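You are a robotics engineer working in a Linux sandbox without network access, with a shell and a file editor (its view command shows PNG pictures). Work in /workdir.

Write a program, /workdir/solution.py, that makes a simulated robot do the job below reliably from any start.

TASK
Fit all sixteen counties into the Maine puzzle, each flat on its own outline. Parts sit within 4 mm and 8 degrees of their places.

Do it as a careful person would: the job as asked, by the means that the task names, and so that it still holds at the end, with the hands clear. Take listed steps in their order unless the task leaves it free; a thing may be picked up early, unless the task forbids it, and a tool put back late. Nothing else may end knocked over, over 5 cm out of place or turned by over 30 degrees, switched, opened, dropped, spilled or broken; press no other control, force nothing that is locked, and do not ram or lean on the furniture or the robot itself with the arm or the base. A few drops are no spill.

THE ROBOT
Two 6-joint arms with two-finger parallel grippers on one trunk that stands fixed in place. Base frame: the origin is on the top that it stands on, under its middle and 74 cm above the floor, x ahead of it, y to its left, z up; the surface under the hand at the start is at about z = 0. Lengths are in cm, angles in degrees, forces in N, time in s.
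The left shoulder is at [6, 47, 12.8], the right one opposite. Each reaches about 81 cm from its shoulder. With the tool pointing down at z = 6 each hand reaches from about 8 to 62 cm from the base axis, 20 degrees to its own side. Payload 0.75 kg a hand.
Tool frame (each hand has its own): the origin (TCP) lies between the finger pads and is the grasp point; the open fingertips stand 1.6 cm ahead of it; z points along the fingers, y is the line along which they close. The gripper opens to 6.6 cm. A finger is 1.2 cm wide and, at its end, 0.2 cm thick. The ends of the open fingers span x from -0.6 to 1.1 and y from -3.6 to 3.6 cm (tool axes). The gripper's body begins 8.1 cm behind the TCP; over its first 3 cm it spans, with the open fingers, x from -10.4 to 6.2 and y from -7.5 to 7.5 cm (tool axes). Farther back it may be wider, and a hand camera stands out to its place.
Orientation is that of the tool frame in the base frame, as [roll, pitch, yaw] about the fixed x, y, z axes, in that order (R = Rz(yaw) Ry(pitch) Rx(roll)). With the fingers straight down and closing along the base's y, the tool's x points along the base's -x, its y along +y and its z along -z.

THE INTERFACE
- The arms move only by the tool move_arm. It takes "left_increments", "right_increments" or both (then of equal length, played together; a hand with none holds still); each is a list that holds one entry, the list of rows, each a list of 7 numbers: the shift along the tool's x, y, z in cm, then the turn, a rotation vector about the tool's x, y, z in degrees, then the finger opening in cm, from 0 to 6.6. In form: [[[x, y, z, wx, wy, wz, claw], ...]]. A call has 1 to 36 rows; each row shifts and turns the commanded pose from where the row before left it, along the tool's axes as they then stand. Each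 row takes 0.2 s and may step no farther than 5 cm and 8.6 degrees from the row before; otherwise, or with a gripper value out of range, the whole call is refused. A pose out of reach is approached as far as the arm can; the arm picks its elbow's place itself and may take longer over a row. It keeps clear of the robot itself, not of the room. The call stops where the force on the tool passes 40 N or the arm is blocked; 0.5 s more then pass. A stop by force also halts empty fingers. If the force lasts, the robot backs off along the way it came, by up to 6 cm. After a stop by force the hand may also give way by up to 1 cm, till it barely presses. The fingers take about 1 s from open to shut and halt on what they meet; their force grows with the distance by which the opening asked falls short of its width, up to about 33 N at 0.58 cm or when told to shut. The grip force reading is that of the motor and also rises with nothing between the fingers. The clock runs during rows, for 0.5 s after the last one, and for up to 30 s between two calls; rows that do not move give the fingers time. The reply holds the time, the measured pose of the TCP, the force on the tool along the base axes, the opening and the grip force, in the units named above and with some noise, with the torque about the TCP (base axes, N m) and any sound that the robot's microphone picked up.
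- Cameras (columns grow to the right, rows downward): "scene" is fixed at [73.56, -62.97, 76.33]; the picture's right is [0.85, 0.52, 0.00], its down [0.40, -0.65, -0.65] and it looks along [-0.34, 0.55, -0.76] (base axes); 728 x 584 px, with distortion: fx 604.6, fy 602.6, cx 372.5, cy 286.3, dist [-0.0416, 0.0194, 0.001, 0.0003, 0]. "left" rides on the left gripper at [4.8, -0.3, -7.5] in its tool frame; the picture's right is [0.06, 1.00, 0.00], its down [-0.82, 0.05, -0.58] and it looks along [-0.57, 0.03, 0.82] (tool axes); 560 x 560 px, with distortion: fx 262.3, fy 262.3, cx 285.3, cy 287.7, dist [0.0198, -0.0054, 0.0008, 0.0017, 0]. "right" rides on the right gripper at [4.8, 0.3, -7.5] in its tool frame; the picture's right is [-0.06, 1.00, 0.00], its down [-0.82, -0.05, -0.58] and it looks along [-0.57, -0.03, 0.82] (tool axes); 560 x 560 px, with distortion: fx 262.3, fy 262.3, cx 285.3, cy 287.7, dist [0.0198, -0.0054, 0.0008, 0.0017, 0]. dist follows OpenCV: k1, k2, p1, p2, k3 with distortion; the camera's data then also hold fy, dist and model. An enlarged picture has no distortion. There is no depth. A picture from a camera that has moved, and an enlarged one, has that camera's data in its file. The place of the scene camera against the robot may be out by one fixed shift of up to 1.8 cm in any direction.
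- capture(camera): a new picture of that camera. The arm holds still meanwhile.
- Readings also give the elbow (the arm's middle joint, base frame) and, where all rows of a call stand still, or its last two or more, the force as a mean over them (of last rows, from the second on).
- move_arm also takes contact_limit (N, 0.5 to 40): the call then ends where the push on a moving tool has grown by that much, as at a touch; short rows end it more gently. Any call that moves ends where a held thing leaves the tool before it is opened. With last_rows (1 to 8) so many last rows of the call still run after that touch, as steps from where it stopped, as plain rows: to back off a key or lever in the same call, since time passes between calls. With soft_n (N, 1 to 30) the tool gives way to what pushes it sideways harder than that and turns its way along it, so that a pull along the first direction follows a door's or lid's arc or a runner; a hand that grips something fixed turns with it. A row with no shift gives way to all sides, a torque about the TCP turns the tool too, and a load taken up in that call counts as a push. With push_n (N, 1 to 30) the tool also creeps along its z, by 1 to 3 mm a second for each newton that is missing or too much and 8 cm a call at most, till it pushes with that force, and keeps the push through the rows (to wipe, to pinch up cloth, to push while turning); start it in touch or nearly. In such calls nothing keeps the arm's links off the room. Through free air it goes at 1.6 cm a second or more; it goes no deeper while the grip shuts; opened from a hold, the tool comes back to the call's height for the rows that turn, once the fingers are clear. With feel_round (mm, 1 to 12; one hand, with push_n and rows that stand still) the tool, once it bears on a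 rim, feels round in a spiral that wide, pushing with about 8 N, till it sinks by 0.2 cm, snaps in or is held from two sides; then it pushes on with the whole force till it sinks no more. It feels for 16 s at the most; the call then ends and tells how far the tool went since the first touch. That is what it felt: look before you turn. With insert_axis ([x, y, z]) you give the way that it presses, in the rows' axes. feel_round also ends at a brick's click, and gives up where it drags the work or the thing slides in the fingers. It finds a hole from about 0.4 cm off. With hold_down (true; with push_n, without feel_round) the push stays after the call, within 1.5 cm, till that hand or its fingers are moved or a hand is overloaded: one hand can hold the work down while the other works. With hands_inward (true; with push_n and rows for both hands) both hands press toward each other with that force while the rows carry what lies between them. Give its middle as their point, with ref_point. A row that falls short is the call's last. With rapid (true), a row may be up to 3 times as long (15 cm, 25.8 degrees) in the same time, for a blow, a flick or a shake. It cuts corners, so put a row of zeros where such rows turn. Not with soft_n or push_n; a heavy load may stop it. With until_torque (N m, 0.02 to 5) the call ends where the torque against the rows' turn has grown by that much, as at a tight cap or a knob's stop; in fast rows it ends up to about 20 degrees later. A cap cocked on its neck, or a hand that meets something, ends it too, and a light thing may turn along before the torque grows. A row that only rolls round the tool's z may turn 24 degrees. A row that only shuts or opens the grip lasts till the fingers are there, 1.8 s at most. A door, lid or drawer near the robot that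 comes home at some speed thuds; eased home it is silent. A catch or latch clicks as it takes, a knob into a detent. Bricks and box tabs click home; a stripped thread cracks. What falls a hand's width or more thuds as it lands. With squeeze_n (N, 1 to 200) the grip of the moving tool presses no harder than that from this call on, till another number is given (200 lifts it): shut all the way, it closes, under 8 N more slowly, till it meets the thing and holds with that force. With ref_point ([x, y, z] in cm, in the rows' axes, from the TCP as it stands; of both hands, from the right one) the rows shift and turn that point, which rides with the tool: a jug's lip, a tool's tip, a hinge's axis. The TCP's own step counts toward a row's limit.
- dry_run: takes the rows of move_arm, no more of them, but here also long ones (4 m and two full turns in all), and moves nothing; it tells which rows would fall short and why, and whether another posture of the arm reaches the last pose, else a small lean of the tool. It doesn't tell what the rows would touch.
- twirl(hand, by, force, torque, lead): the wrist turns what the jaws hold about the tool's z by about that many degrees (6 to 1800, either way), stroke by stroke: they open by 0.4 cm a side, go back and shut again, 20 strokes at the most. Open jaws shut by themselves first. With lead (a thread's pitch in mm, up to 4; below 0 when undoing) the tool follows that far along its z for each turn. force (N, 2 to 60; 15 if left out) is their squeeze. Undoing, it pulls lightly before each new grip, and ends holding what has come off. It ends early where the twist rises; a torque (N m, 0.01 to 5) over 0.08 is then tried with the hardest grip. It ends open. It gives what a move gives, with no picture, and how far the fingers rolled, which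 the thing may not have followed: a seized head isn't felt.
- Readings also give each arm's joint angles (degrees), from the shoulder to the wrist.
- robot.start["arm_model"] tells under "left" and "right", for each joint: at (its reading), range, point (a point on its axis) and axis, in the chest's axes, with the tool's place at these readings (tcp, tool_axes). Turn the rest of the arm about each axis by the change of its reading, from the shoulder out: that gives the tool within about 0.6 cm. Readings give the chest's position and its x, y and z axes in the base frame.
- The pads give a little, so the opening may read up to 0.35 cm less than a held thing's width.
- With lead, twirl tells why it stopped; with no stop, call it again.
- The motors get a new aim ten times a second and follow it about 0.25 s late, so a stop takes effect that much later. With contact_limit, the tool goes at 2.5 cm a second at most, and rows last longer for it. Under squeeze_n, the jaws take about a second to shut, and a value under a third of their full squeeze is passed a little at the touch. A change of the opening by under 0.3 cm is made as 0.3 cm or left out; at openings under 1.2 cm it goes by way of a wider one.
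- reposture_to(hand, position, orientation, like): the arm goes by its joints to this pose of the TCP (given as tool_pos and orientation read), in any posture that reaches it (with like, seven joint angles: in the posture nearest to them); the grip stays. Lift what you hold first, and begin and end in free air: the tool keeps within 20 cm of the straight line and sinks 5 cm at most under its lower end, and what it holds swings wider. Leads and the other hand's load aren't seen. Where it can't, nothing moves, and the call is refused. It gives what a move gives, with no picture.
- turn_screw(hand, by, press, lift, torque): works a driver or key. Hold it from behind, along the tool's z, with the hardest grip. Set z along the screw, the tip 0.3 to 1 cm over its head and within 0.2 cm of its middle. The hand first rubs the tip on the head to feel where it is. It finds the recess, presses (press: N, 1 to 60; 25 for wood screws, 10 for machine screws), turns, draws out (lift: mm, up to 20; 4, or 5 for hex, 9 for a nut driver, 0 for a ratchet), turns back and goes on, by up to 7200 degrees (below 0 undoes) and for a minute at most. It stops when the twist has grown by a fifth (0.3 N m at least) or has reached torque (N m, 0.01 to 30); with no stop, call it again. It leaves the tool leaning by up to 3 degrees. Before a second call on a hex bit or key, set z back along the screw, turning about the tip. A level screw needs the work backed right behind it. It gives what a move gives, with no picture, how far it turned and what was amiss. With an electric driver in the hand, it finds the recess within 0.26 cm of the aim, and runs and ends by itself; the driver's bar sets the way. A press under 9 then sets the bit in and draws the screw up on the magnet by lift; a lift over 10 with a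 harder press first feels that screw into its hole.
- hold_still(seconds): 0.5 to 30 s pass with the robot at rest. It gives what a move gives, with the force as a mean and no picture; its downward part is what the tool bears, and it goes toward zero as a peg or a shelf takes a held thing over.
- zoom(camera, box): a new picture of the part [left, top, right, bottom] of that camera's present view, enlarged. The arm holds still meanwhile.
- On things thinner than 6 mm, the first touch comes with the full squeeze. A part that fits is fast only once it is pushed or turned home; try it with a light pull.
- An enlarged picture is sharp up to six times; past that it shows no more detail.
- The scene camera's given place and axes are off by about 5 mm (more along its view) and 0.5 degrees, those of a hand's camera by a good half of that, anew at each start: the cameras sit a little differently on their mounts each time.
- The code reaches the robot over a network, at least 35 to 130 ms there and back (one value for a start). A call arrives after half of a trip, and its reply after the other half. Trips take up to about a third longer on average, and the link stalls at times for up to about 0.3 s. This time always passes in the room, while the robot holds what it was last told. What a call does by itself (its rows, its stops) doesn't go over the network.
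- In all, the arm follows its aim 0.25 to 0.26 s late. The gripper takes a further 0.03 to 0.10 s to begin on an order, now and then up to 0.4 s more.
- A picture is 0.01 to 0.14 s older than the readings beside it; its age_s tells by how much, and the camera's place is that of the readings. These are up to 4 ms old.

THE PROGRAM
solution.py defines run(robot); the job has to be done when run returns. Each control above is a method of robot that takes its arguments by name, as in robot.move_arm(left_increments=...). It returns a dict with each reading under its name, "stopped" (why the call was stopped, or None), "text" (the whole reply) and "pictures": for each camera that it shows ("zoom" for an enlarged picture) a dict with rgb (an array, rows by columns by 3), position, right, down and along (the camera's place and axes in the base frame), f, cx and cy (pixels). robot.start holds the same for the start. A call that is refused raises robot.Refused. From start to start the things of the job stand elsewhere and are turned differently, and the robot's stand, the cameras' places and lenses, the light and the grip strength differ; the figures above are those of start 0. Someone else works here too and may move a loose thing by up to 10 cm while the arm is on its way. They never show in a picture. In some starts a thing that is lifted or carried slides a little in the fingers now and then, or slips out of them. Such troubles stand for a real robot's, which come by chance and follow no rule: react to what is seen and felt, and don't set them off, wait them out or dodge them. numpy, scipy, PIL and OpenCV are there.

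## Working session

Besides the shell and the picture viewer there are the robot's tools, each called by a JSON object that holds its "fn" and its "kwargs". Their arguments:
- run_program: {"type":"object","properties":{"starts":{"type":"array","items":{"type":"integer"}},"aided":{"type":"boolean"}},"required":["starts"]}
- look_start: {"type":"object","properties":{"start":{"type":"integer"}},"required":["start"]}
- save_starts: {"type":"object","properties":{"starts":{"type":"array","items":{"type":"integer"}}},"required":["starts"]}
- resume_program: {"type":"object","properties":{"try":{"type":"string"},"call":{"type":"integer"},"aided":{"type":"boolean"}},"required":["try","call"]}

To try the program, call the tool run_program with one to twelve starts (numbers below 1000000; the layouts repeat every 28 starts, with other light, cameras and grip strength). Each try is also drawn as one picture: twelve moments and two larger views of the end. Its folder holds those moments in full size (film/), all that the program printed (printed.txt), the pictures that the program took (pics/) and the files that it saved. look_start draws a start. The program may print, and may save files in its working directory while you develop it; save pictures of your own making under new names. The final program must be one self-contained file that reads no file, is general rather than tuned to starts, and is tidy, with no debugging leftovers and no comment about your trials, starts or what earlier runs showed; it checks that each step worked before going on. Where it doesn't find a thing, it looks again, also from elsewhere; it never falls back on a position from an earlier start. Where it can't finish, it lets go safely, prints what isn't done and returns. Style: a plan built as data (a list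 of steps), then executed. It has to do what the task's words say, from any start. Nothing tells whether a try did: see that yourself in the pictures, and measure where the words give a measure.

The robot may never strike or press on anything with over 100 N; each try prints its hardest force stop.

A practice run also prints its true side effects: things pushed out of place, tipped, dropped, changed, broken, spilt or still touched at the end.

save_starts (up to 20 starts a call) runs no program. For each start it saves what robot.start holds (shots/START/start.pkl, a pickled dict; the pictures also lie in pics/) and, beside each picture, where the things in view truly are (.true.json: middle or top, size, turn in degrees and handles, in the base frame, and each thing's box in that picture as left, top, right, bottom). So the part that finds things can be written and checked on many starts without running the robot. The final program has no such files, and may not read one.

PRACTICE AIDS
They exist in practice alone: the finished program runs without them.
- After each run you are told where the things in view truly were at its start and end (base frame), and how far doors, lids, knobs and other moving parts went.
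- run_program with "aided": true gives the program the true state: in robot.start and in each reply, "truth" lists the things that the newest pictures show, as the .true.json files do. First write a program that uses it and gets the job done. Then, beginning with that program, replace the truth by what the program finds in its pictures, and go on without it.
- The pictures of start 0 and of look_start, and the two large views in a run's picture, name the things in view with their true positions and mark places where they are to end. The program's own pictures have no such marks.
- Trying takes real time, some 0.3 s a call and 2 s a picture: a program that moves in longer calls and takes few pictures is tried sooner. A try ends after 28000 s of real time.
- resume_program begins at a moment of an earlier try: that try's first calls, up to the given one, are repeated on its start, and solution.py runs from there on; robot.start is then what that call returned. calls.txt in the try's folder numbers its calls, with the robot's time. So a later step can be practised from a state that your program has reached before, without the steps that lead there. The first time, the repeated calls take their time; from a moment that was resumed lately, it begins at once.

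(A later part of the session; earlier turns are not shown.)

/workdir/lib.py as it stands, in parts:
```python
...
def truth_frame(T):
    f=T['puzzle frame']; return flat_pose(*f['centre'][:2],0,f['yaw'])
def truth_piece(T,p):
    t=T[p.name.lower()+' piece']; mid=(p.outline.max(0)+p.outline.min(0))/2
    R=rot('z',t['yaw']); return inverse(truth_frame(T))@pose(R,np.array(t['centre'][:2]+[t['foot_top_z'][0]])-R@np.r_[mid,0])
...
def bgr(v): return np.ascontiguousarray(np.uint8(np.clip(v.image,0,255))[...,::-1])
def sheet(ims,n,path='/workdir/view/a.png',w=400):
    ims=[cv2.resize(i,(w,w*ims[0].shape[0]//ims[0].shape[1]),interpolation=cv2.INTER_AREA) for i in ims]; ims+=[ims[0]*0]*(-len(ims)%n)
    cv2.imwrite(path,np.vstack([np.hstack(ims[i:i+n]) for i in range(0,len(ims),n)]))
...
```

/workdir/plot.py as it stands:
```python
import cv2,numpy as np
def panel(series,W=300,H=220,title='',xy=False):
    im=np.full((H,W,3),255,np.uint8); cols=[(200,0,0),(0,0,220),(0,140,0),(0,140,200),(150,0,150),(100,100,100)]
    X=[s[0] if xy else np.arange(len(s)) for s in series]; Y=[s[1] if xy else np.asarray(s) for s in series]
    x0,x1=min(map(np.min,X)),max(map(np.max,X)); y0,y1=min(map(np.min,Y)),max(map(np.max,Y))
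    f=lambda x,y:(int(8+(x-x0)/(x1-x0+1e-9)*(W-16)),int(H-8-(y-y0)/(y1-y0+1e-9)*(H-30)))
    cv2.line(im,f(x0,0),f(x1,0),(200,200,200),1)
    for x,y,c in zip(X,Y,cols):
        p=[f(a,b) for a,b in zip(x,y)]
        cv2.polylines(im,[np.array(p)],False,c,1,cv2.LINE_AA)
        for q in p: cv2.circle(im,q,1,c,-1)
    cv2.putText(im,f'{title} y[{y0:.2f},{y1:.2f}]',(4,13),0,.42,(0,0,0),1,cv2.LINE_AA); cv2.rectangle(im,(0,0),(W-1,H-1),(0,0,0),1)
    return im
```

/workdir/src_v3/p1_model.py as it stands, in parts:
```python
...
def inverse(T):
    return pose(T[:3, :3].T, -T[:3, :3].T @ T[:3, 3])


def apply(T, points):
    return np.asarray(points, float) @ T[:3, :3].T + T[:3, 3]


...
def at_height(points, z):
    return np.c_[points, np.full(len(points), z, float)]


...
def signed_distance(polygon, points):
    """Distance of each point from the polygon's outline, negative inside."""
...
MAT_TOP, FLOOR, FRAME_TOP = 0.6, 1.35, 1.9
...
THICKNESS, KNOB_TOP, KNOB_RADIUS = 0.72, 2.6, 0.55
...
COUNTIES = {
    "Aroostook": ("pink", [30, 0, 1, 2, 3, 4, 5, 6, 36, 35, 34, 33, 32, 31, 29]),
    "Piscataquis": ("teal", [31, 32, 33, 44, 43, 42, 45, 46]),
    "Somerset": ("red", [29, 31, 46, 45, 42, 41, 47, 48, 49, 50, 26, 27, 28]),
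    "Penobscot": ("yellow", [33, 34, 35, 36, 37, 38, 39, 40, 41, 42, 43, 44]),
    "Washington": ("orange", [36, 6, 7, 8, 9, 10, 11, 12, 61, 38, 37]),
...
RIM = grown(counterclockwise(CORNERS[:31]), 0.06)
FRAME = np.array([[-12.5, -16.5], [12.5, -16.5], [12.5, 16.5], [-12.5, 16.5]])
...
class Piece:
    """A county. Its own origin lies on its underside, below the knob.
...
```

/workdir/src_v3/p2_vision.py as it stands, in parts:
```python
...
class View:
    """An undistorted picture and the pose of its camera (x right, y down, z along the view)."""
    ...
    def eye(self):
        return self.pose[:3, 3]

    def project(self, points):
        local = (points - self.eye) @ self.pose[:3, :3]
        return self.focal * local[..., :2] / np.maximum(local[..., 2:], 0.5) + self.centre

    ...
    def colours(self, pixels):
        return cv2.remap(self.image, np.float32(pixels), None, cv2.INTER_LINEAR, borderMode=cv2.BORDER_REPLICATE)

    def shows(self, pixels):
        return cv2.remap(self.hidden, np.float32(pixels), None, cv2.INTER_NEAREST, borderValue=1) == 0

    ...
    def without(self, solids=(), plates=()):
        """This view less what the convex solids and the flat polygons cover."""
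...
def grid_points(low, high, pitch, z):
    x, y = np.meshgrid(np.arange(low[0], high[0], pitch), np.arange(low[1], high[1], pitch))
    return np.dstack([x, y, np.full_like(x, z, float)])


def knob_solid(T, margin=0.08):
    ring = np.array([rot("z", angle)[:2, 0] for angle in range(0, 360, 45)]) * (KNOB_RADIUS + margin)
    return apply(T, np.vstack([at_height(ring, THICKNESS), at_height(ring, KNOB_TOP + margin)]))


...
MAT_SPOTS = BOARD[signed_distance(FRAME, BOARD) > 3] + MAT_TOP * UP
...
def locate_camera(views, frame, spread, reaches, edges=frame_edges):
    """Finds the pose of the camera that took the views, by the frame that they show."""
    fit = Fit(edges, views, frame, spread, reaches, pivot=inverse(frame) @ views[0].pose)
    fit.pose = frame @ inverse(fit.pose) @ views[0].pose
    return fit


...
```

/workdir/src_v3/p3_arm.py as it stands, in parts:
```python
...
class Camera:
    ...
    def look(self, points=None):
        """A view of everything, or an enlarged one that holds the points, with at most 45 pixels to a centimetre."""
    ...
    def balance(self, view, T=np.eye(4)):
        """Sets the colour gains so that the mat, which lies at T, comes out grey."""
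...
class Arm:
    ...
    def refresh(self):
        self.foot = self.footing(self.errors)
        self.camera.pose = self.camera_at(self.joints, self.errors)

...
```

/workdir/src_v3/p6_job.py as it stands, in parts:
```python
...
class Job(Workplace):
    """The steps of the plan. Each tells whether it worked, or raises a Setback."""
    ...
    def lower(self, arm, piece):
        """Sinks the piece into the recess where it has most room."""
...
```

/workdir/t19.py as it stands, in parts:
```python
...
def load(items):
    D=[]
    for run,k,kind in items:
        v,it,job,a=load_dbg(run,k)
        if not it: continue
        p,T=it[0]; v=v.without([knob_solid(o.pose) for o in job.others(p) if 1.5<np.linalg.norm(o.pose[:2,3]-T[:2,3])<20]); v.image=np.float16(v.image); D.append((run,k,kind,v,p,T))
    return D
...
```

View /workdir/view/a.png

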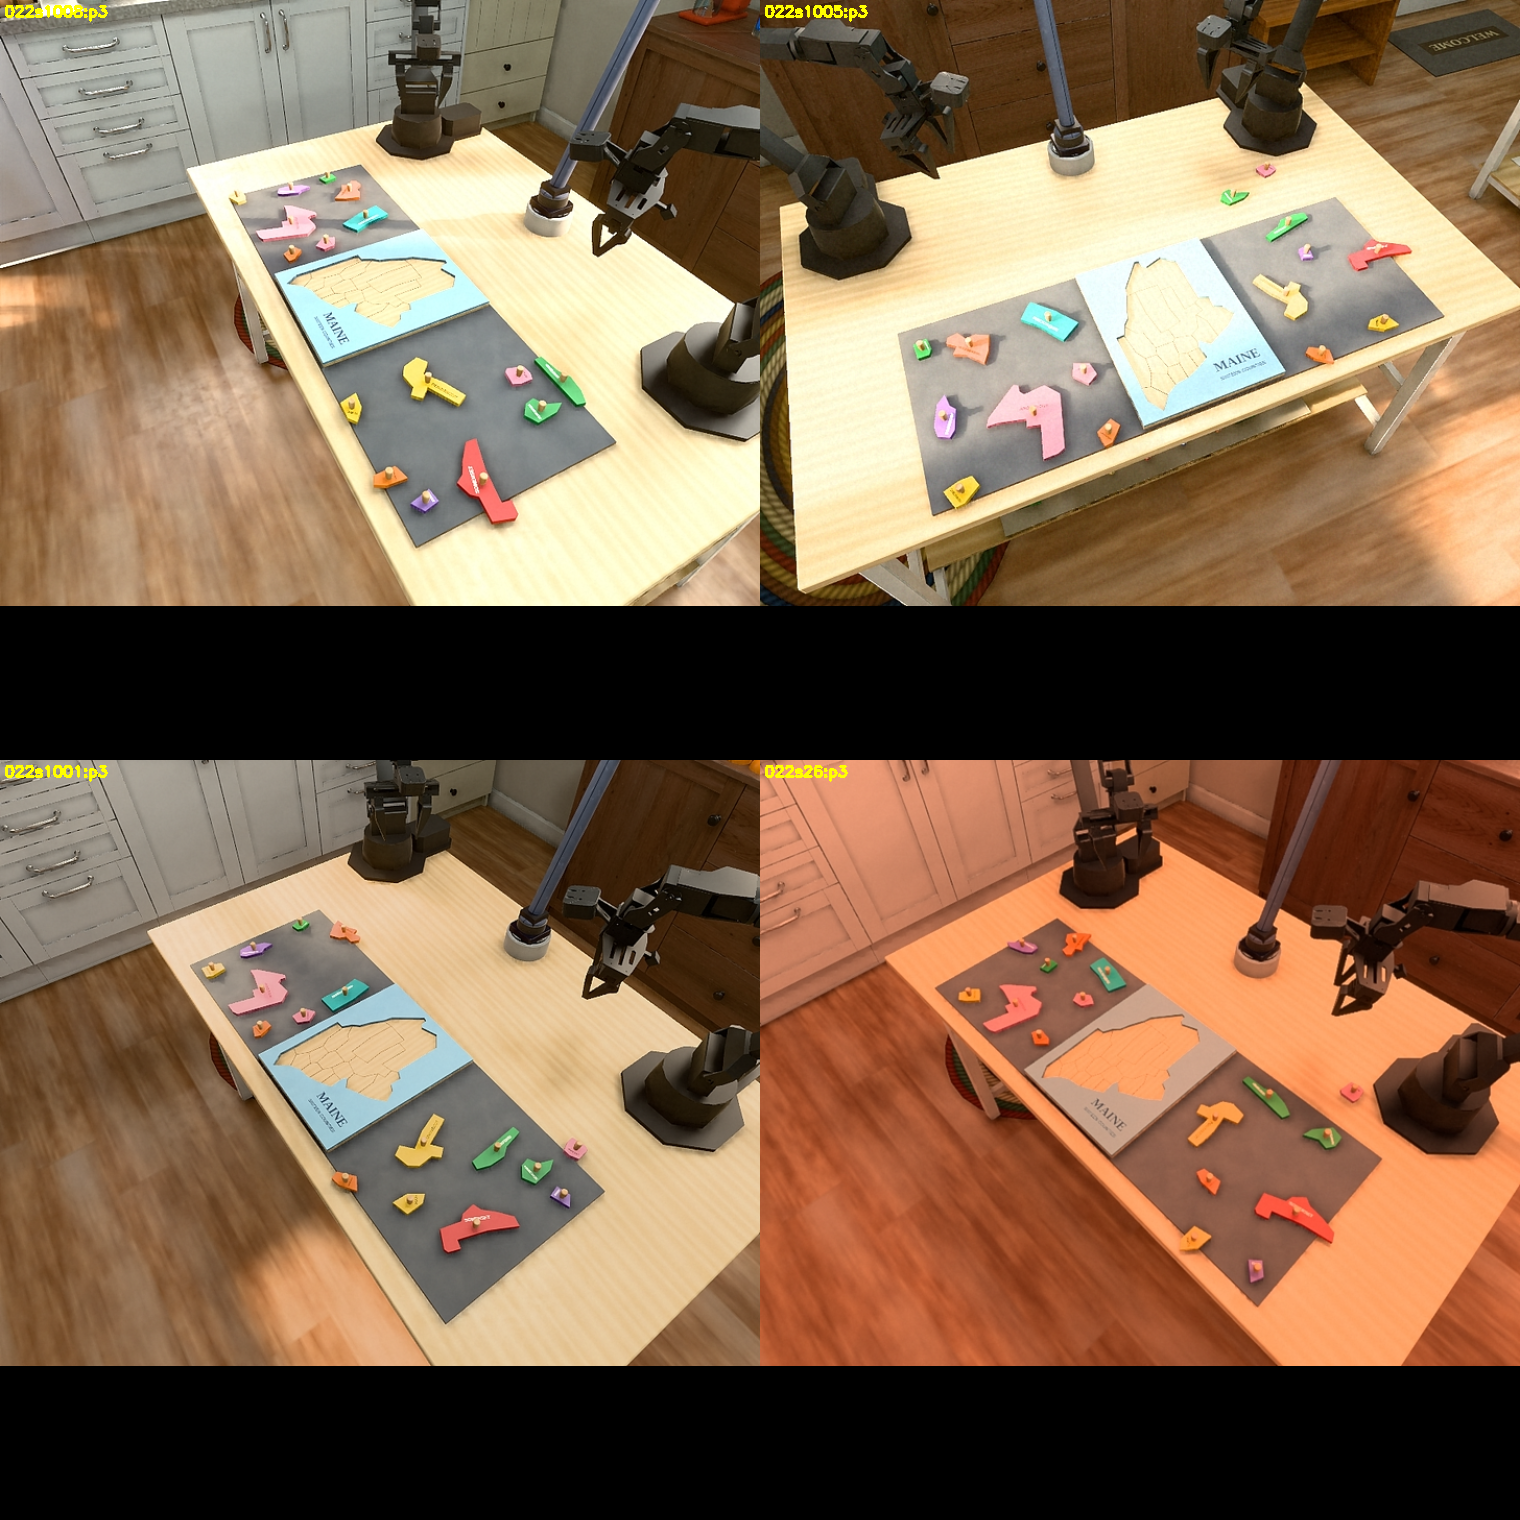

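```bash
cd /workdir && ls shots | sort -n | tr '\n' ' '; ls shots/0 shots/0/*/ 2>/dev/null; cat t12.py | head -60
```

```text
0 1 2 3 4 5 6 7 8 9 10 11 12 13 14 15 16 17 18 19 20 21 22 23 24 25 26 27 28 29 30 31 32 33 34 35 36 37 38 39 40 41 42 43 44 45 46 47 48 49 50 51 52 53 54 55 56 57 58 59 60 61 62 63 64 65 66 67 68 69 70 71 72 73 74 75 76 77 78 79 80 81 82 83 84 85 86 87 88 89 90 91 92 93 94 95 96 97 98 99 100 101 102 103 104 105 106 107 108 109 110 111 112 113 114 115 116 117 118 119 120 121 122 123 124 125 126 127 shots/0:
pics
start.pkl

shots/0/pics/:
000_left.json
000_left.png
000_left.true.json
000_right.json
000_right.png
000_right.true.json
000_scene.json
000_scene.png
000_scene.true.json
from lib import *
from scipy.optimize import linprog
import sys
P={n:Piece(n) for n in COUNTIES}; N=list(P)
E={}
for n,(c,ring) in COUNTIES.items():
    if area_and_centroid(CORNERS[ring])[0]<0: ring=ring[::-1]
    for a,b in zip(ring,ring[1:]+ring[:1]):
        d=unit(CORNERS[b]-CORNERS[a]); E[(a,b)]=(n,np.array([d[1],-d[0]]))
C=[(n,E.get((b,a),(None,))[0],nr) for (a,b),(n,nr) in E.items()]
KEEP=.035; MAXG=.17
def solve(order,verbose=False):
    rank={n:i for i,n in enumerate(order)}; ix={n:i*6 for i,n in enumerate(N)}  # gx gy ex ey c cost
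    A=[];b=[]
    def con(d,v):
        r=np.zeros(96)
        for k,x in d: r[k:k+np.size(x)]+=x
        A.append(r); b.append(v)
    for n,m,nr in C:
        i=ix[n]
        if m is None: con([(i,nr)],.105-KEEP); con([(i+2,nr),(i+4,1)],.105)
        elif rank[m]<rank[n]: con([(i,nr),(ix[m],-nr)],.09-KEEP); con([(i+2,nr),(ix[m],-nr),(i+4,1)],.09)
    for n in N:
        i=ix[n]
        for a in range(0,360,30):
            u=rot('z',a)[:2,0]; con([(i,u)],MAXG); con([(i+2,u),(i,-u)],1.0)
        f=lambda c:np.exp(-((c-P[n].radius*.005)/.11)**2)
        ks=np.array([.1,.13,.16,.2,.25,.3])+P[n].radius*.005
        for c0,c1 in zip(ks,ks[1:]):
            s=(f(c1)-f(c0))/(c1-c0); con([(i+4,s),(i+5,-1)],s*c0-f(c0))
    c=np.zeros(96); c[5::6]=1
    r=linprog(c,np.array(A),b,bounds=[(None,None)]*4*1 and [((0,None) if k%6==5 else (None,.35) if k%6==4 else (None,None)) for k in range(96)])
    if verbose:
        for n in order: print(f'{n:13s}',r.x[ix[n]:ix[n]+6].round(2),round(P[n].radius,1))
    return r.fun
def score(order):
    late=sum(1 for i,n in enumerate(order) for m in order[:i] if P[n].home[1,3]<-4 and P[m].home[1,3]>P[n].home[1,3]+1.5 and np.linalg.norm(P[m].home[:2,3]-P[n].home[:2,3])<6)
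    return solve(order)+.02*late
if __name__=='__main__':
    o='York Oxford Cumberland Sagadahoc Lincoln Knox Androscoggin Kennebec Waldo Washington Hancock Franklin Somerset Penobscot Aroostook Piscataquis'.split()
    best=score(o); print(best)
    rng=np.random.default_rng(int(sys.argv[1])); t=time.time(); cur=o; cs=best
    while time.time()-t<200:
        c=list(cur); x=c.pop(rng.integers(1,16)); c.insert(rng.integers(1,16),x); s=score(c)
        if s<cs+.04*(1-(time.time()-t)/200)*rng.exponential(): cur,cs=c,s
        if s<best: o,best=c,s
    print(best,o); solve(o,True)
```

{"fn": "save_starts", "kwargs": {"starts": [1000,1001,1002,1003,1004,1005,1006,1007,1008,2000,2001,2002,2003,2004,2005,2006,2007,2008,2009,2010]}}

```text
shots/1000: start.pkl, pics/000_scene.true.json, pics/000_right.true.json, pics/000_left.true.json
shots/1001: start.pkl, pics/000_scene.true.json, pics/000_right.true.json, pics/000_left.true.json
shots/1002: start.pkl, pics/000_scene.true.json, pics/000_right.true.json, pics/000_left.true.json
shots/1003: start.pkl, pics/000_scene.true.json, pics/000_right.true.json, pics/000_left.true.json
shots/1004: start.pkl, pics/000_scene.true.json, pics/000_right.true.json, pics/000_left.true.json
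shots/1005: start.pkl, pics/000_scene.true.json, pics/000_right.true.json, pics/000_left.true.json
shots/1006: start.pkl, pics/000_scene.true.json, pics/000_right.true.json, pics/000_left.true.json
shots/1007: start.pkl, pics/000_scene.true.json, pics/000_right.true.json, pics/000_left.true.json
shots/1008: start.pkl, pics/000_scene.true.json, pics/000_right.true.json, pics/000_left.true.json
shots/2000: start.pkl, pics/000_scene.true.json, pics/000_right.true.json, pics/000_left.true.json
shots/2001: start.pkl, pics/000_scene.true.json, pics/000_right.true.json, pics/000_left.true.json
shots/2002: start.pkl, pics/000_scene.true.json, pics/000_right.true.json, pics/000_left.true.json
shots/2003: start.pkl, pics/000_scene.true.json, pics/000_right.true.json, pics/000_left.true.json
shots/2004: start.pkl, pics/000_scene.true.json, pics/000_right.true.json, pics/000_left.true.json
shots/2005: start.pkl, pics/000_scene.true.json, pics/000_right.true.json, pics/000_left.true.json
shots/2006: start.pkl, pics/000_scene.true.json, pics/000_right.true.json, pics/000_left.true.json
shots/2007: start.pkl, pics/000_scene.true.json, pics/000_right.true.json, pics/000_left.true.json
shots/2008: start.pkl, pics/000_scene.true.json, pics/000_right.true.json, pics/000_left.true.json
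shots/2009: start.pkl, pics/000_scene.true.json, pics/000_right.true.json, pics/000_left.true.json
shots/2010: start.pkl, pics/000_scene.true.json, pics/000_right.true.json, pics/000_left.true.json
```

{"fn": "save_starts", "kwargs": {"starts": [2011,2012,2013,2014,2015,2016,2017,2018,2019,2020,2021,2022,2023,2024,2025,2026,2027,2028,2029,2030]}}

```text
shots/2011: start.pkl, pics/000_scene.true.json, pics/000_right.true.json, pics/000_left.true.json
shots/2012: start.pkl, pics/000_scene.true.json, pics/000_right.true.json, pics/000_left.true.json
shots/2013: start.pkl, pics/000_scene.true.json, pics/000_right.true.json, pics/000_left.true.json
shots/2014: start.pkl, pics/000_scene.true.json, pics/000_right.true.json, pics/000_left.true.json
shots/2015: start.pkl, pics/000_scene.true.json, pics/000_right.true.json, pics/000_left.true.json
shots/2016: start.pkl, pics/000_scene.true.json, pics/000_right.true.json, pics/000_left.true.json
shots/2017: start.pkl, pics/000_scene.true.json, pics/000_right.true.json, pics/000_left.true.json
shots/2018: start.pkl, pics/000_scene.true.json, pics/000_right.true.json, pics/000_left.true.json
shots/2019: start.pkl, pics/000_scene.true.json, pics/000_right.true.json, pics/000_left.true.json
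shots/2020: start.pkl, pics/000_scene.true.json, pics/000_right.true.json, pics/000_left.true.json
shots/2021: start.pkl, pics/000_scene.true.json, pics/000_right.true.json, pics/000_left.true.json
shots/2022: start.pkl, pics/000_scene.true.json, pics/000_right.true.json, pics/000_left.true.json
shots/2023: start.pkl, pics/000_scene.true.json, pics/000_right.true.json, pics/000_left.true.json
shots/2024: start.pkl, pics/000_scene.true.json, pics/000_right.true.json, pics/000_left.true.json
shots/2025: start.pkl, pics/000_scene.true.json, pics/000_right.true.json, pics/000_left.true.json
shots/2026: start.pkl, pics/000_scene.true.json, pics/000_right.true.json, pics/000_left.true.json
shots/2027: start.pkl, pics/000_scene.true.json, pics/000_right.true.json, pics/000_left.true.json
shots/2028: start.pkl, pics/000_scene.true.json, pics/000_right.true.json, pics/000_left.true.json
shots/2029: start.pkl, pics/000_scene.true.json, pics/000_right.true.json, pics/000_left.true.json
shots/2030: start.pkl, pics/000_scene.true.json, pics/000_right.true.json, pics/000_left.true.json
```

```bash
cd /workdir && grep -l "shots" t*.py; ls -la *.pkl; cat t9.py | head -40; echo ----; cat t10.py | head -50; python - <<'EOF'
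import json,pickle
T=json.load(open('/workdir/shots/1005/pics/000_scene.true.json')); print(type(T), (T[:3] if isinstance(T,list) else list(T.items())[:3]))
s=pickle.load(open('/workdir/shots/1005/start.pkl','rb')); print({k:(v if k!='rgb' else 0) for k,v in s['pictures']['scene'].items()})
EOF
```

```text
t13.py
t2.py
t3.py
t6.py
t8.py
-rw-r--r-- 1 agent agent  76186368 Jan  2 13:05 allv.pkl
-rw-r--r-- 1 agent agent    123884 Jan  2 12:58 cols.pkl
-rw-r--r-- 1 agent agent     11397 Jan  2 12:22 kin_006_start12_left.pkl
-rw-r--r-- 1 agent agent     11397 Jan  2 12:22 kin_006_start12_right.pkl
-rw-r--r-- 1 agent agent     11397 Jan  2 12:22 kin_006_start4_left.pkl
-rw-r--r-- 1 agent agent     11397 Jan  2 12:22 kin_006_start4_right.pkl
-rw-r--r-- 1 agent agent 221107178 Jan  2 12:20 views.pkl
-rw-r--r-- 1 agent agent 268502235 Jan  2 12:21 views2.pkl
-rw-r--r-- 1 agent agent 275383126 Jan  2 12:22 views3.pkl
from lib import *
LOG,PICS=pickle.load(open('runs/014_start26/log.pkl','rb'))
def V(d):
    v=View.__new__(View); v.__dict__.update(d); v.image=np.float32(v.image); return v
ims=[]
for sv,sv2,hv,tool,w in [PICS[i] for i in (0,2,3,5)]:
    for d,sol in ((sv,finger_solids(w)+BODY_SOLIDS),(sv2,finger_solids(w)),(hv,finger_solids(w))):
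        v=V(d); im=np.uint8(255*(bgr(v)/255)**.6)
        for s in sol:
            P=apply(tool,s); P=P[(P-v.eye)@v.pose[:3,2]>.5]
            cv2.polylines(im,[cv2.convexHull(np.int32(16*v.project(P)))],True,(0,255,0),1,cv2.LINE_AA,4)
        if d is hv: im=cv2.resize(im[180:404,140:420],(728,582),interpolation=cv2.INTER_CUBIC)
        ims.append(cv2.resize(im,(728,582)))
sheet(ims,3,w=600)
----
from lib import *
from plot import panel
L=pickle.load(open('runs/017_start12/log.pkl','rb'))
ims=[]
for key in dict.fromkeys([l[:3] for l in L]):
    S=[l for l in L if l[:3]==key]
    q=np.array([l[3] for l in S]); P=np.array([l[5][:3,3] for l in S])
    print(key,'dq rms',np.diff(q,axis=0)[1:].std(0).round(3),'dP',np.diff(P,axis=0)[1:].std(0).round(3))
    ims.append(panel(list((q-q[0]).T),title=str(key)))
sheet(ims,4,w=300)
<class 'dict'> [('time_s', 0.0), ('things', [{'name': 'puzzle frame', 'centre': [50.1, 2.2, 1.3], 'size': [25.0, 33.0, 1.3], 'yaw': 90.0, 'tilt': 0, 'foot_top_z': [0.6, 1.9], 'box': [300, 227, 507, 415]}, {'name': 'aroostook piece', 'centre': [58.5, -26.8, 1.9], 'size': [11.6, 13.4, 2.6], 'yaw': 76.0, 'tilt': 0, 'foot_top_z': [0.6, 3.2], 'box': [213, 372, 290, 447]}, {'name': 'somerset piece', 'centre': [50.2, 45.4, 1.9], 'size': [6.9, 12.4, 2.6], 'yaw': -13.0, 'tilt': 0, 'foot_top_z': [0.6, 3.2], 'box': [567, 229, 630, 261]}, {'name': 'piscataquis piece', 'centre': [41.1, -18.0, 1.9], 'size': [4.7, 10.0, 2.6], 'yaw': -54.0, 'tilt': 0, 'foot_top_z': [0.6, 3.2], 'box': [247, 290, 304, 330]}, {'name': 'penobscot piece', 'centre': [51.7, 23.1, 1.9], 'size': [7.2, 11.1, 2.6], 'yaw': 114.0, 'tilt': 0, 'foot_top_z': [0.6, 3.2], 'box': [475, 264, 528, 309]}, {'name': 'washington piece', 'centre': [41.1, -31.4, 1.9], 'size': [6.2, 8.8, 2.6], 'yaw': 125.0, 'tilt':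 0, 'foot_top_z': [0.6, 3.2], 'box': [174, 321, 216, 352]}, {'name': 'oxford piece', 'centre': [36.8, 32.7, 1.9], 'size': [3.1, 10.7, 2.6], 'yaw': -167.0, 'tilt': 0, 'foot_top_z': [0.6, 3.2], 'box': [487, 203, 528, 232]}, {'name': 'franklin piece', 'centre': [52.9, -37.8, 1.9], 'size': [3.9, 7.3, 2.6], 'yaw': 64.0, 'tilt': 0, 'foot_top_z': [0.6, 3.2], 'box': [162, 381, 185, 425]}, {'name': 'hancock piece', 'centre': [24.4, 27.7, 1.3], 'size': [4.1, 6.7, 2.6], 'yaw': 2.0, 'tilt': 0, 'foot_top_z': [0.0, 2.6], 'box': [443, 179, 471, 197]}, {'name': 'kennebec piece', 'centre': [65.7, -37.9, 1.9], 'size': [3.5, 4.3, 2.6], 'yaw': -159.0, 'tilt': 0, 'foot_top_z': [0.6, 3.2], 'box': [172, 460, 207, 493]}, {'name': 'waldo piece', 'centre': [19.7, 38.1, 1.3], 'size': [3.9, 3.5, 2.6], 'yaw': 110.0, 'tilt': 0, 'foot_top_z': [0.0, 2.6], 'box': [477, 153, 497, 170]}, {'name': 'cumberland piece', 'centre': [53.7, -15.6, 1.9], 'size': [3.7, 4.6, 2.6], 'yaw': 92.0, 'tilt': 0, 'foot_top_z': [0.6, 3.2], 'box': [298, 351, 321, 372]}, {'name': 'york piece', 'centre': [64.2, 35.9, 1.9], 'size': [3.4, 5.2, 2.6], 'yaw': 145.0, 'tilt': 0, 'foot_top_z': [0.6, 3.2], 'box': [587, 302, 617, 320]}, {'name': 'androscoggin piece', 'centre': [65.4, -15.5, 1.9], 'size': [3.0, 4.1, 2.6], 'yaw': 32.0, 'tilt': 0, 'foot_top_z': [0.6, 3.2], 'box': [322, 405, 345, 433]}, {'name': 'lincoln piece', 'centre': [65.6, 22.1, 1.9], 'size': [2.5, 4.8, 2.6], 'yaw': 140.0, 'tilt': 0, 'foot_top_z': [0.6, 3.2], 'box': [526, 333, 554, 351]}, {'name': 'sagadahoc piece', 'centre': [38.8, -39.1, 1.9], 'size': [2.7, 3.5, 2.6], 'yaw': -89.0, 'tilt': 0, 'foot_top_z': [0.6, 3.2], 'box': [142, 326, 160, 348]}])]
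{'position': array([105.04, -23.97,  85.08]), 'right': array([0.3899, 0.9209, 0.    ]), 'down': array([ 0.7202, -0.3049, -0.6231]), 'along': array([-0.5738,  0.2429, -0.7821]), 'f': 587.8, 'cx': 372.5, 'cy': 286.3, 'fy': 585.9, 'dist': array([-0.0416,  0.0194,  0.001 ,  0.0003,  0.    ]), 'model': 'radial', 'age_s': 0.036, 'rgb': 0}
```

```bash
cd /workdir && cat > t24.py <<'EOF'
# dataset of scene views with true piece poses
from lib import *
import sys
def undist(p):
    K=np.array([[p['f'],0,p['cx']],[0,p['fy'],p['cy']],[0,0,1]]); f=p['f']*.97; N=np.array([[f,0,p['cx']],[0,f,p['cy']],[0,0,1]])
    q=dict(p); q['rgb']=cv2.undistort(np.uint8(p['rgb']),K,np.array(p['dist']),None,N); q['f']=f; return q
class Mock:
    def __init__(s,n): s.start=pickle.load(open(f'shots/{n}/start.pkl','rb'))
    def zoom(s,camera,box): return {'pictures':{'zoom':undist(s.start['pictures'][camera])}}
def truth(n):
    T={}
    for c in ('left','right','scene'): T.update({t['name']:t for t in json.load(open(f'shots/{n}/pics/000_{c}.true.json'))['things']})
    return T
if __name__=='__main__':
  D={}
  for n in sorted(map(int,os.listdir('shots')))[int(sys.argv[1])::2]:
    job=Job(Mock(n)); T=truth(n); F=truth_frame(T)
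    job.scene.pose=inverse(F)@job.scene.pose
    for a in job.arms.values(): a.base=inverse(F); a.refresh()
    v=job.look(job.scene); job.scene.balance(v)
    fit=locate_camera([v],np.eye(4),[1]*3+[2]*3,(1.5,.8,.4,.25,.2)); job.scene.pose=fit.pose; v=job.look(job.scene)
    P={}
    for p in job.pieces.values():
        if p.name.lower()+' piece' not in T: continue
        X=truth_piece(T,p); P[p.name]=(X,v.shows(v.project(apply(X,at_height(p.outline,THICKNESS)))[None]).mean())
    v.image=np.uint8(Mock(n).zoom('scene',0)['pictures']['zoom']['rgb']); D[n]=(v.__dict__,job.scene.gains,P)
    print(n,round(fit.share,2),job.scene.gains.round(2),end=' | ',flush=True)
  pickle.dump(D,open(f'/tmp/scenes{sys.argv[1]}.pkl','wb'))
EOF
(python t24.py 0 > /tmp/o0 2>&1 &) ; python t24.py 1 > /tmp/o1 2>&1; sleep 3; cat /tmp/o0 /tmp/o1 | tr '|' '\n' | tr -d '[]' | awk '{ if ($2<0.6 || $3<0.85 || $3>1.1 || $5>1.2 || $5<0.88) print }'
```

```text
 26 0.78 0.65 1.   1.31 
 54 0.19 1.09 1.   0.95 
 64 0.38 1.09 1.   0.97 
 72 0.95 1.12 1.   0.95 
 5 0.98 1.13 1.   0.94 
 97 0.24 1.1  1.   0.91 
 115 0.42 1.01 1.   0.98 
 2012 0.9 1.13 1.   0.93 
 2020 0.84 1.11 1.   0.91 
 
```

```bash
cd /workdir && cat > t25.py <<'EOF'
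from lib import *
def scenes():
    D={}
    for k in (0,1): D.update(pickle.load(open(f'/tmp/scenes{k}.pkl','rb')))
    for n in sorted(D):
        d,g,P=D[n]; v=View.__new__(View); v.__dict__.update(d); v.image=np.float32(v.image)*np.float32(g); yield n,v,P,g
EOF
python - <<'EOF'
from t25 import *
ims=[]
S=sorted([(float(x.split()[1]),int(x.split()[0])) for f in ('/tmp/o0','/tmp/o1') for x in open(f).read().split('|') if x.strip()])[:12]; print(S)
for n,v,P,g in scenes():
    if n in [s[1] for s in S]:
        px=v.project(at_height(FRAME*1.5,1)); c=px.mean(0).astype(int); im=bgr(v); im=np.pad(im,((200,200),(200,200),(0,0)))[c[1]+200-130:c[1]+200+130,c[0]+200-170:c[0]+200+170].copy(); cv2.putText(im,str(n),(4,16),0,.5,(0,0,255),2); ims.append(im)
sheet(ims,4,w=400)
EOF
```

```text
[(0.19, 54), (0.24, 97), (0.38, 64), (0.42, 115), (0.61, 1005), (0.64, 7), (0.66, 99), (0.67, 2017), (0.68, 32), (0.68, 1003), (0.73, 116), (0.74, 104)]
```

View /workdir/view/a.png

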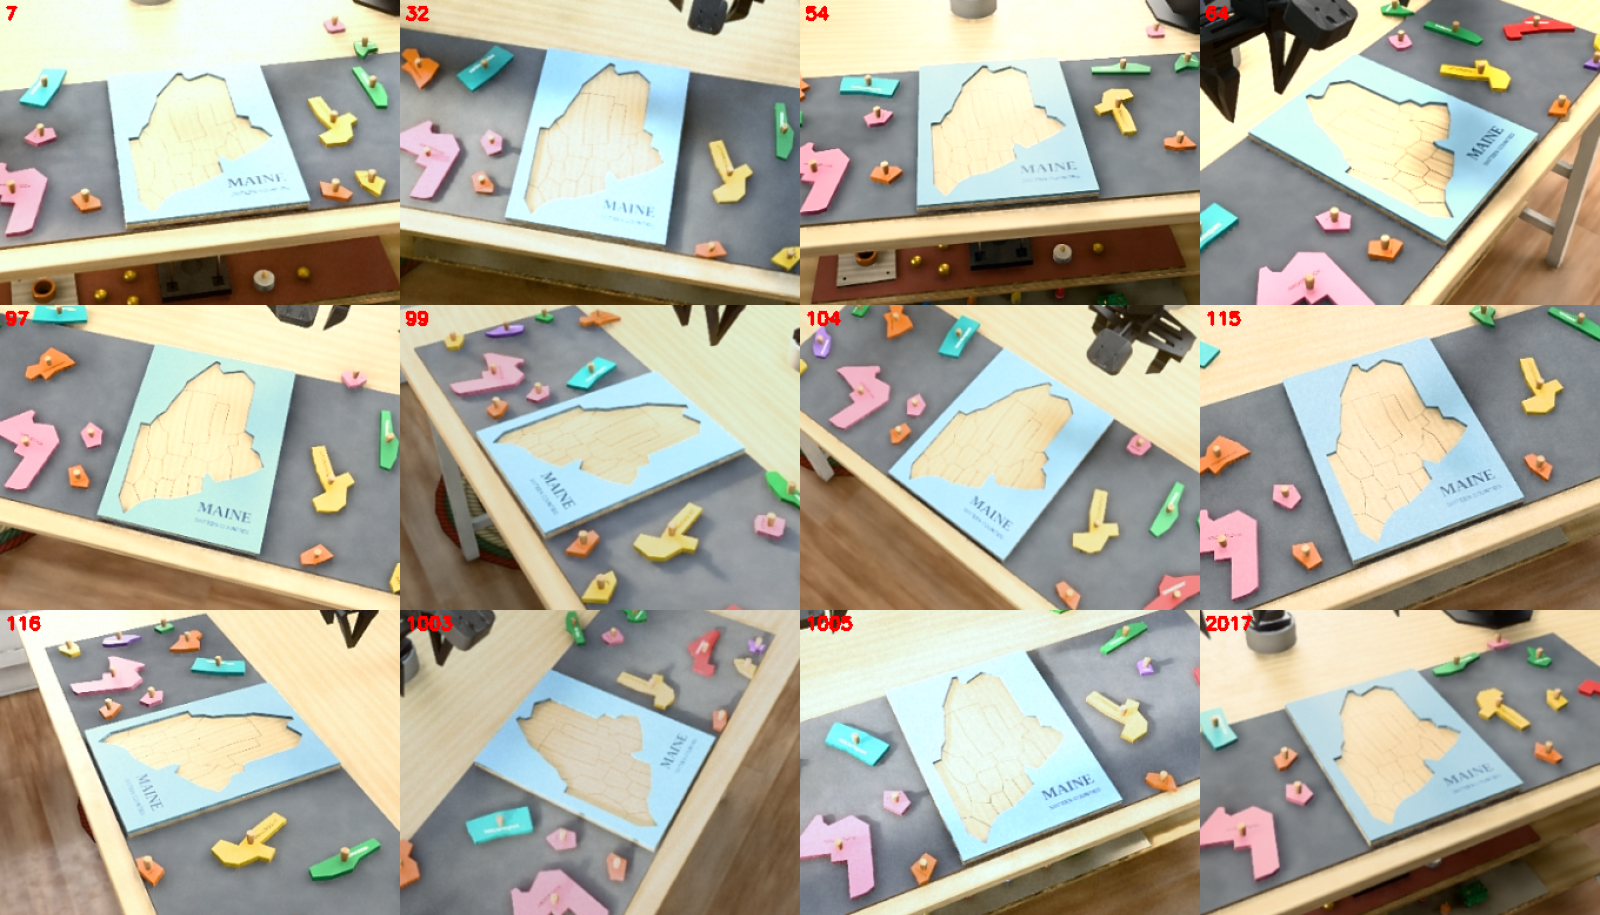

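```bash
cd /workdir && cat > t26.py <<'EOF'
from t25 import *
def inner(poly,m,pitch=.25):
    g=grid_points(poly.min(0),poly.max(0),pitch,0).reshape(-1,3)[:,:2]; return g[signed_distance(poly,g)<-m]
PC={n:Piece(n) for n in COUNTIES}; IN={n:inner(p.outline,.3) for n,p in PC.items()}
FR=inner(FRAME,.5,.7); WOOD=FR[signed_distance(RIM,FR)<-1]; FR=FR[signed_distance(RIM,FR)>.5]
def med(v,P):
    px=v.project(P)[None]; c=v.colours(px)[v.shows(px)]
    return np.median(c,0) if len(c)>4 else None
def hsv(c): return cv2.cvtColor(np.float32(c).reshape(-1,1,3),cv2.COLOR_RGB2HSV).reshape(-1,3)
if __name__=='__main__':
  C={}
  for n,v,P,g in scenes():
    v.image=np.minimum(v.image,255*g.min())
    for name,(T,vis) in P.items():
        if vis>.9: C.setdefault(PC[name].colour,[]).append((n,med(v.without([knob_solid(T,.2)]),apply(T,at_height(IN[name],THICKNESS)))))
    C.setdefault('blue',[]).append((n,med(v,at_height(FR,FRAME_TOP)))); C.setdefault('wood',[]).append((n,med(v,at_height(WOOD,FLOOR)))); C.setdefault('mat',[]).append((n,med(v,MAT_SPOTS)))
  im=np.full((700,1440,3),40,np.uint8)
  col=dict(pink=(200,150,255),red=(0,0,255),orange=(0,140,255),yellow=(0,255,255),green=(0,200,0),teal=(200,200,0),purple=(255,0,160),blue=(255,200,150),wood=(255,255,255),mat=(90,90,90))
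  for h in range(-60,300,20): cv2.line(im,((h+60)*4,0),((h+60)*4,700),(70,70,70)); cv2.putText(im,str(h),((h+60)*4,12),0,.4,(200,200,200))
  for s in range(10): cv2.line(im,(0,700-s*70),(1440,700-s*70),(70,70,70))
  for k,L in C.items():
    L=[l for l in L if l[1] is not None]; H=hsv([l[1] for l in L]); H[:,0]=(H[:,0]+60)%360-60
    print(f'{k:7s}',len(L),'hue',np.percentile(H[:,0],[0,1,50,99,100]).round(),'sat',np.percentile(H[:,1],[0,1,5,50,99]).round(2),'val',np.percentile(H[:,2],[0,50,100]).round())
    for h,s,_ in H: cv2.circle(im,(int((h+60)*4),int(700-s*700)),2,col[k],-1)
  cv2.imwrite('view/a.png',im)
EOF
python t26.py
```

```text
yellow  504 hue [39. 41. 45. 60. 60.] sat [0.16 0.28 0.38 0.57 0.9 ] val [164. 242. 255.]
green   496 hue [105. 116. 135. 142. 171.] sat [0.12 0.23 0.33 0.52 0.71] val [ 82. 179. 254.]
pink    499 hue [-57. -32. -14.  -8.  26.] sat [0.09 0.15 0.2  0.29 0.39] val [163. 241. 255.]
orange  498 hue [-5. 16. 23. 30. 31.] sat [0.09 0.36 0.48 0.62 0.89] val [110. 240. 255.]
teal    163 hue [171. 172. 178. 182. 183.] sat [0.24 0.33 0.42 0.57 0.71] val [143. 215. 253.]
red     168 hue [-5. -1.  2.  3.  8.] sat [0.18 0.43 0.45 0.63 0.79] val [110. 239. 255.]
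purple  168 hue [261. 262. 268. 293. 296.] sat [0.1  0.17 0.24 0.34 0.4 ] val [130. 216. 255.]
blue    168 hue [180. 180. 199. 202. 202.] sat [0.09 0.12 0.17 0.24 0.3 ] val [165. 241. 255.]
wood    168 hue [33. 34. 38. 61. 69.] sat [0.02 0.1  0.17 0.26 0.33] val [165. 243. 255.]
mat     168 hue [171. 180. 200. 216. 227.] sat [0.02 0.02 0.02 0.03 0.04] val [ 90. 126. 173.]
```

View /workdir/view/a.png

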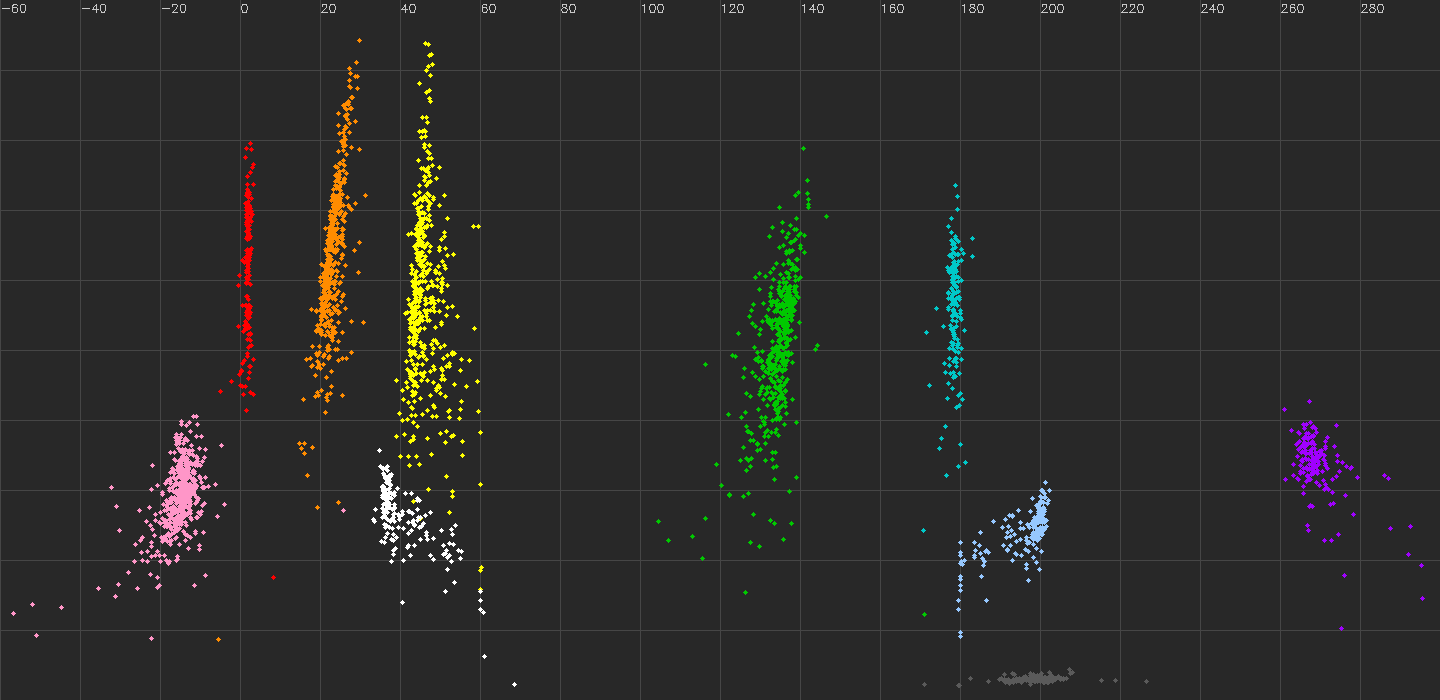

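```bash
cd /workdir && cat > t27.py <<'EOF'
from t26 import *
R=[]
for n,v,P,g in scenes():
    v.image=v.image/np.float32(g); mat=med(v,MAT_SPOTS)
    for name,(T,vis) in P.items():
        if vis>.9: R.append((n,PC[name].colour,mat,med(v.without([knob_solid(T,.2)]),apply(T,at_height(IN[name],THICKNESS)))))
    R.append((n,'blue',mat,med(v,at_height(FR,FRAME_TOP)))); R.append((n,'wood',mat,med(v,at_height(WOOD,FLOOR))))
R=[r for r in R if r[3] is not None]
def gain(m,c): return c*m[1]/m
def clip(m,c): return np.minimum(gain(m,c),255*(m[1]/m).min())
def gamma(m,c,top=255): return top*(c/top)**(np.log(m[1]/top)/np.log(m/top))
def ratio(m,c,top=270):
    k=(m[1]/(top-m[1]))/(m/(top-m)); x=k*c/(top-c); return top*x/(1+x)
for name,f in dict(none=lambda m,c:c,gain=gain,clip=clip,gamma=gamma,gamma320=lambda m,c:gamma(m,c,320),ratio270=ratio,ratio350=lambda m,c:ratio(m,c,350)).items():
    out=[]
    for k in ('blue','wood','pink','yellow','orange','purple'):
        H=hsv([f(m,c) for n,kk,m,c in R if kk==k]); H[:,0]=(H[:,0]+60)%360-60
        out.append(f'{k} h{np.percentile(H[:,0],[.5,10,90,99.5]).round().astype(int)} s{np.percentile(H[:,1],[1,10,90]).round(2)}')
    print(f'{name:9s}',' '.join(out).replace('  ',' '))
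print([(n,k,m,c) for n,k,m,c in R if k in('blue','wood') and n in (26,97,54,64,5,72)])
EOF
python t27.py
```

```text
none      blue h[154 189 203 207] s[0.09 0.19 0.3 ] wood h[30 34 47 59] s[0.12 0.21 0.33] pink h[-36 -22 -6  6] s[0.19 0.24 0.35] yellow h[33 41 50 59] s[0.34 0.43 0.74] orange h[17 20 26 30] s[0.42 0.52 0.78] purple h[-58 257 279 299] s[0.19 0.29 0.38]
gain      blue h[163 192 201 204] s[0.13 0.18 0.27] wood h[30 34 44 65] s[0.13 0.24 0.34] pink h[-34 -15 -9 -4] s[0.18 0.26 0.36] yellow h[38 41 48 55] s[0.31 0.45 0.73] orange h[15 20 25 29] s[0.38 0.53 0.78] purple h[265 269 279 292] s[0.18 0.29 0.37]
clip      blue h[179 183 201 203] s[0.1 0.18 0.26] wood h[30 34 51 61] s[0.12 0.22 0.32] pink h[-34 -17 -10 -4] s[0.15 0.23 0.36] yellow h[38 42 51 60] s[0.3 0.43 0.73] orange h[15 20 26 30] s[0.38 0.52 0.78] purple h[265 269 279 296] s[0.16 0.28 0.37]
gamma     blue h[155 190 204 208] s[0.1 0.2 0.28] wood h[28 33 47 59] s[0.15 0.22 0.32] pink h[-31 -19 -9 -2] s[0.19 0.25 0.35] yellow h[31 41 50 59] s[0.33 0.44 0.73] orange h[13 20 27 30] s[0.4 0.53 0.78] purple h[-58 263 278 295] s[0.19 0.29 0.38]
gamma320  blue h[172 191 203 206] s[0.12 0.2 0.27] wood h[29 34 44 57] s[0.16 0.23 0.32] pink h[-24 -17 -10 -4] s[0.18 0.25 0.35] yellow h[34 42 49 58] s[0.33 0.44 0.73] orange h[14 20 26 29] s[0.4 0.53 0.78] purple h[209 266 277 296] s[0.18 0.29 0.38]
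ratio270  blue h[180 191 204 207] s[0.11 0.2 0.27] wood h[28 34 45 57] s[0.15 0.23 0.32] pink h[-27 -17 -10 -4] s[0.19 0.25 0.35] yellow h[33 41 49 59] s[0.33 0.44 0.73] orange h[14 20 26 29] s[0.4 0.53 0.78] purple h[262 265 279 300] s[0.18 0.29 0.38]
ratio350  blue h[178 193 202 205] s[0.15 0.2 0.26] wood h[30 34 43 61] s[0.15 0.24 0.32] pink h[-24 -16 -10 -5] s[0.18 0.26 0.35] yellow h[37 42 48 57] s[0.32 0.44 0.73] orange h[15 20 26 29] s[0.39 0.53 0.78] purple h[264 267 278 294] s[0.18 0.29 0.38]
[(5, 'blue', array([116.867, 134.318, 143.641], dtype=float32), array([169.038, 227.206, 254.125], dtype=float32)), (5, 'wood', array([116.867, 134.318, 143.641], dtype=float32), array([225.188, 223.609, 190.312], dtype=float32)), (26, 'blue', array([135.551,  89.303,  68.984], dtype=float32), array([198.611, 161.812, 138.586], dtype=float32)), (26, 'wood', array([135.551,  89.303,  68.984], dtype=float32), array([254.688, 161.338,  98.926], dtype=float32)), (54, 'blue', array([123.108, 137.841, 146.119], dtype=float32), array([190.246, 238.831, 254.594], dtype=float32)), (54, 'wood', array([123.108, 137.841, 146.119], dtype=float32), array([251.293, 248.58 , 222.   ], dtype=float32)), (64, 'blue', array([123.271, 137.083, 142.843], dtype=float32), array([197.362, 254.281, 254.748], dtype=float32)), (64, 'wood', array([123.271, 137.083, 142.843], dtype=float32), array([254.695, 254.492, 215.312], dtype=float32)), (72, 'blue', array([108.058, 123.131, 130.937], dtype=float32), array([158.264, 218.531, 254.   ], dtype=float32)), (72, 'wood', array([108.058, 123.131, 130.937], dtype=float32), array([230.94 , 225.031, 189.57 ], dtype=float32)), (97, 'blue', array([128.073, 143.595, 159.572], dtype=float32), array([181.66 , 241.625, 254.719], dtype=float32)), (97, 'wood', array([128.073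, 143.595, 159.572], dtype=float32), array([250.273, 246.097, 218.719], dtype=float32))]
```

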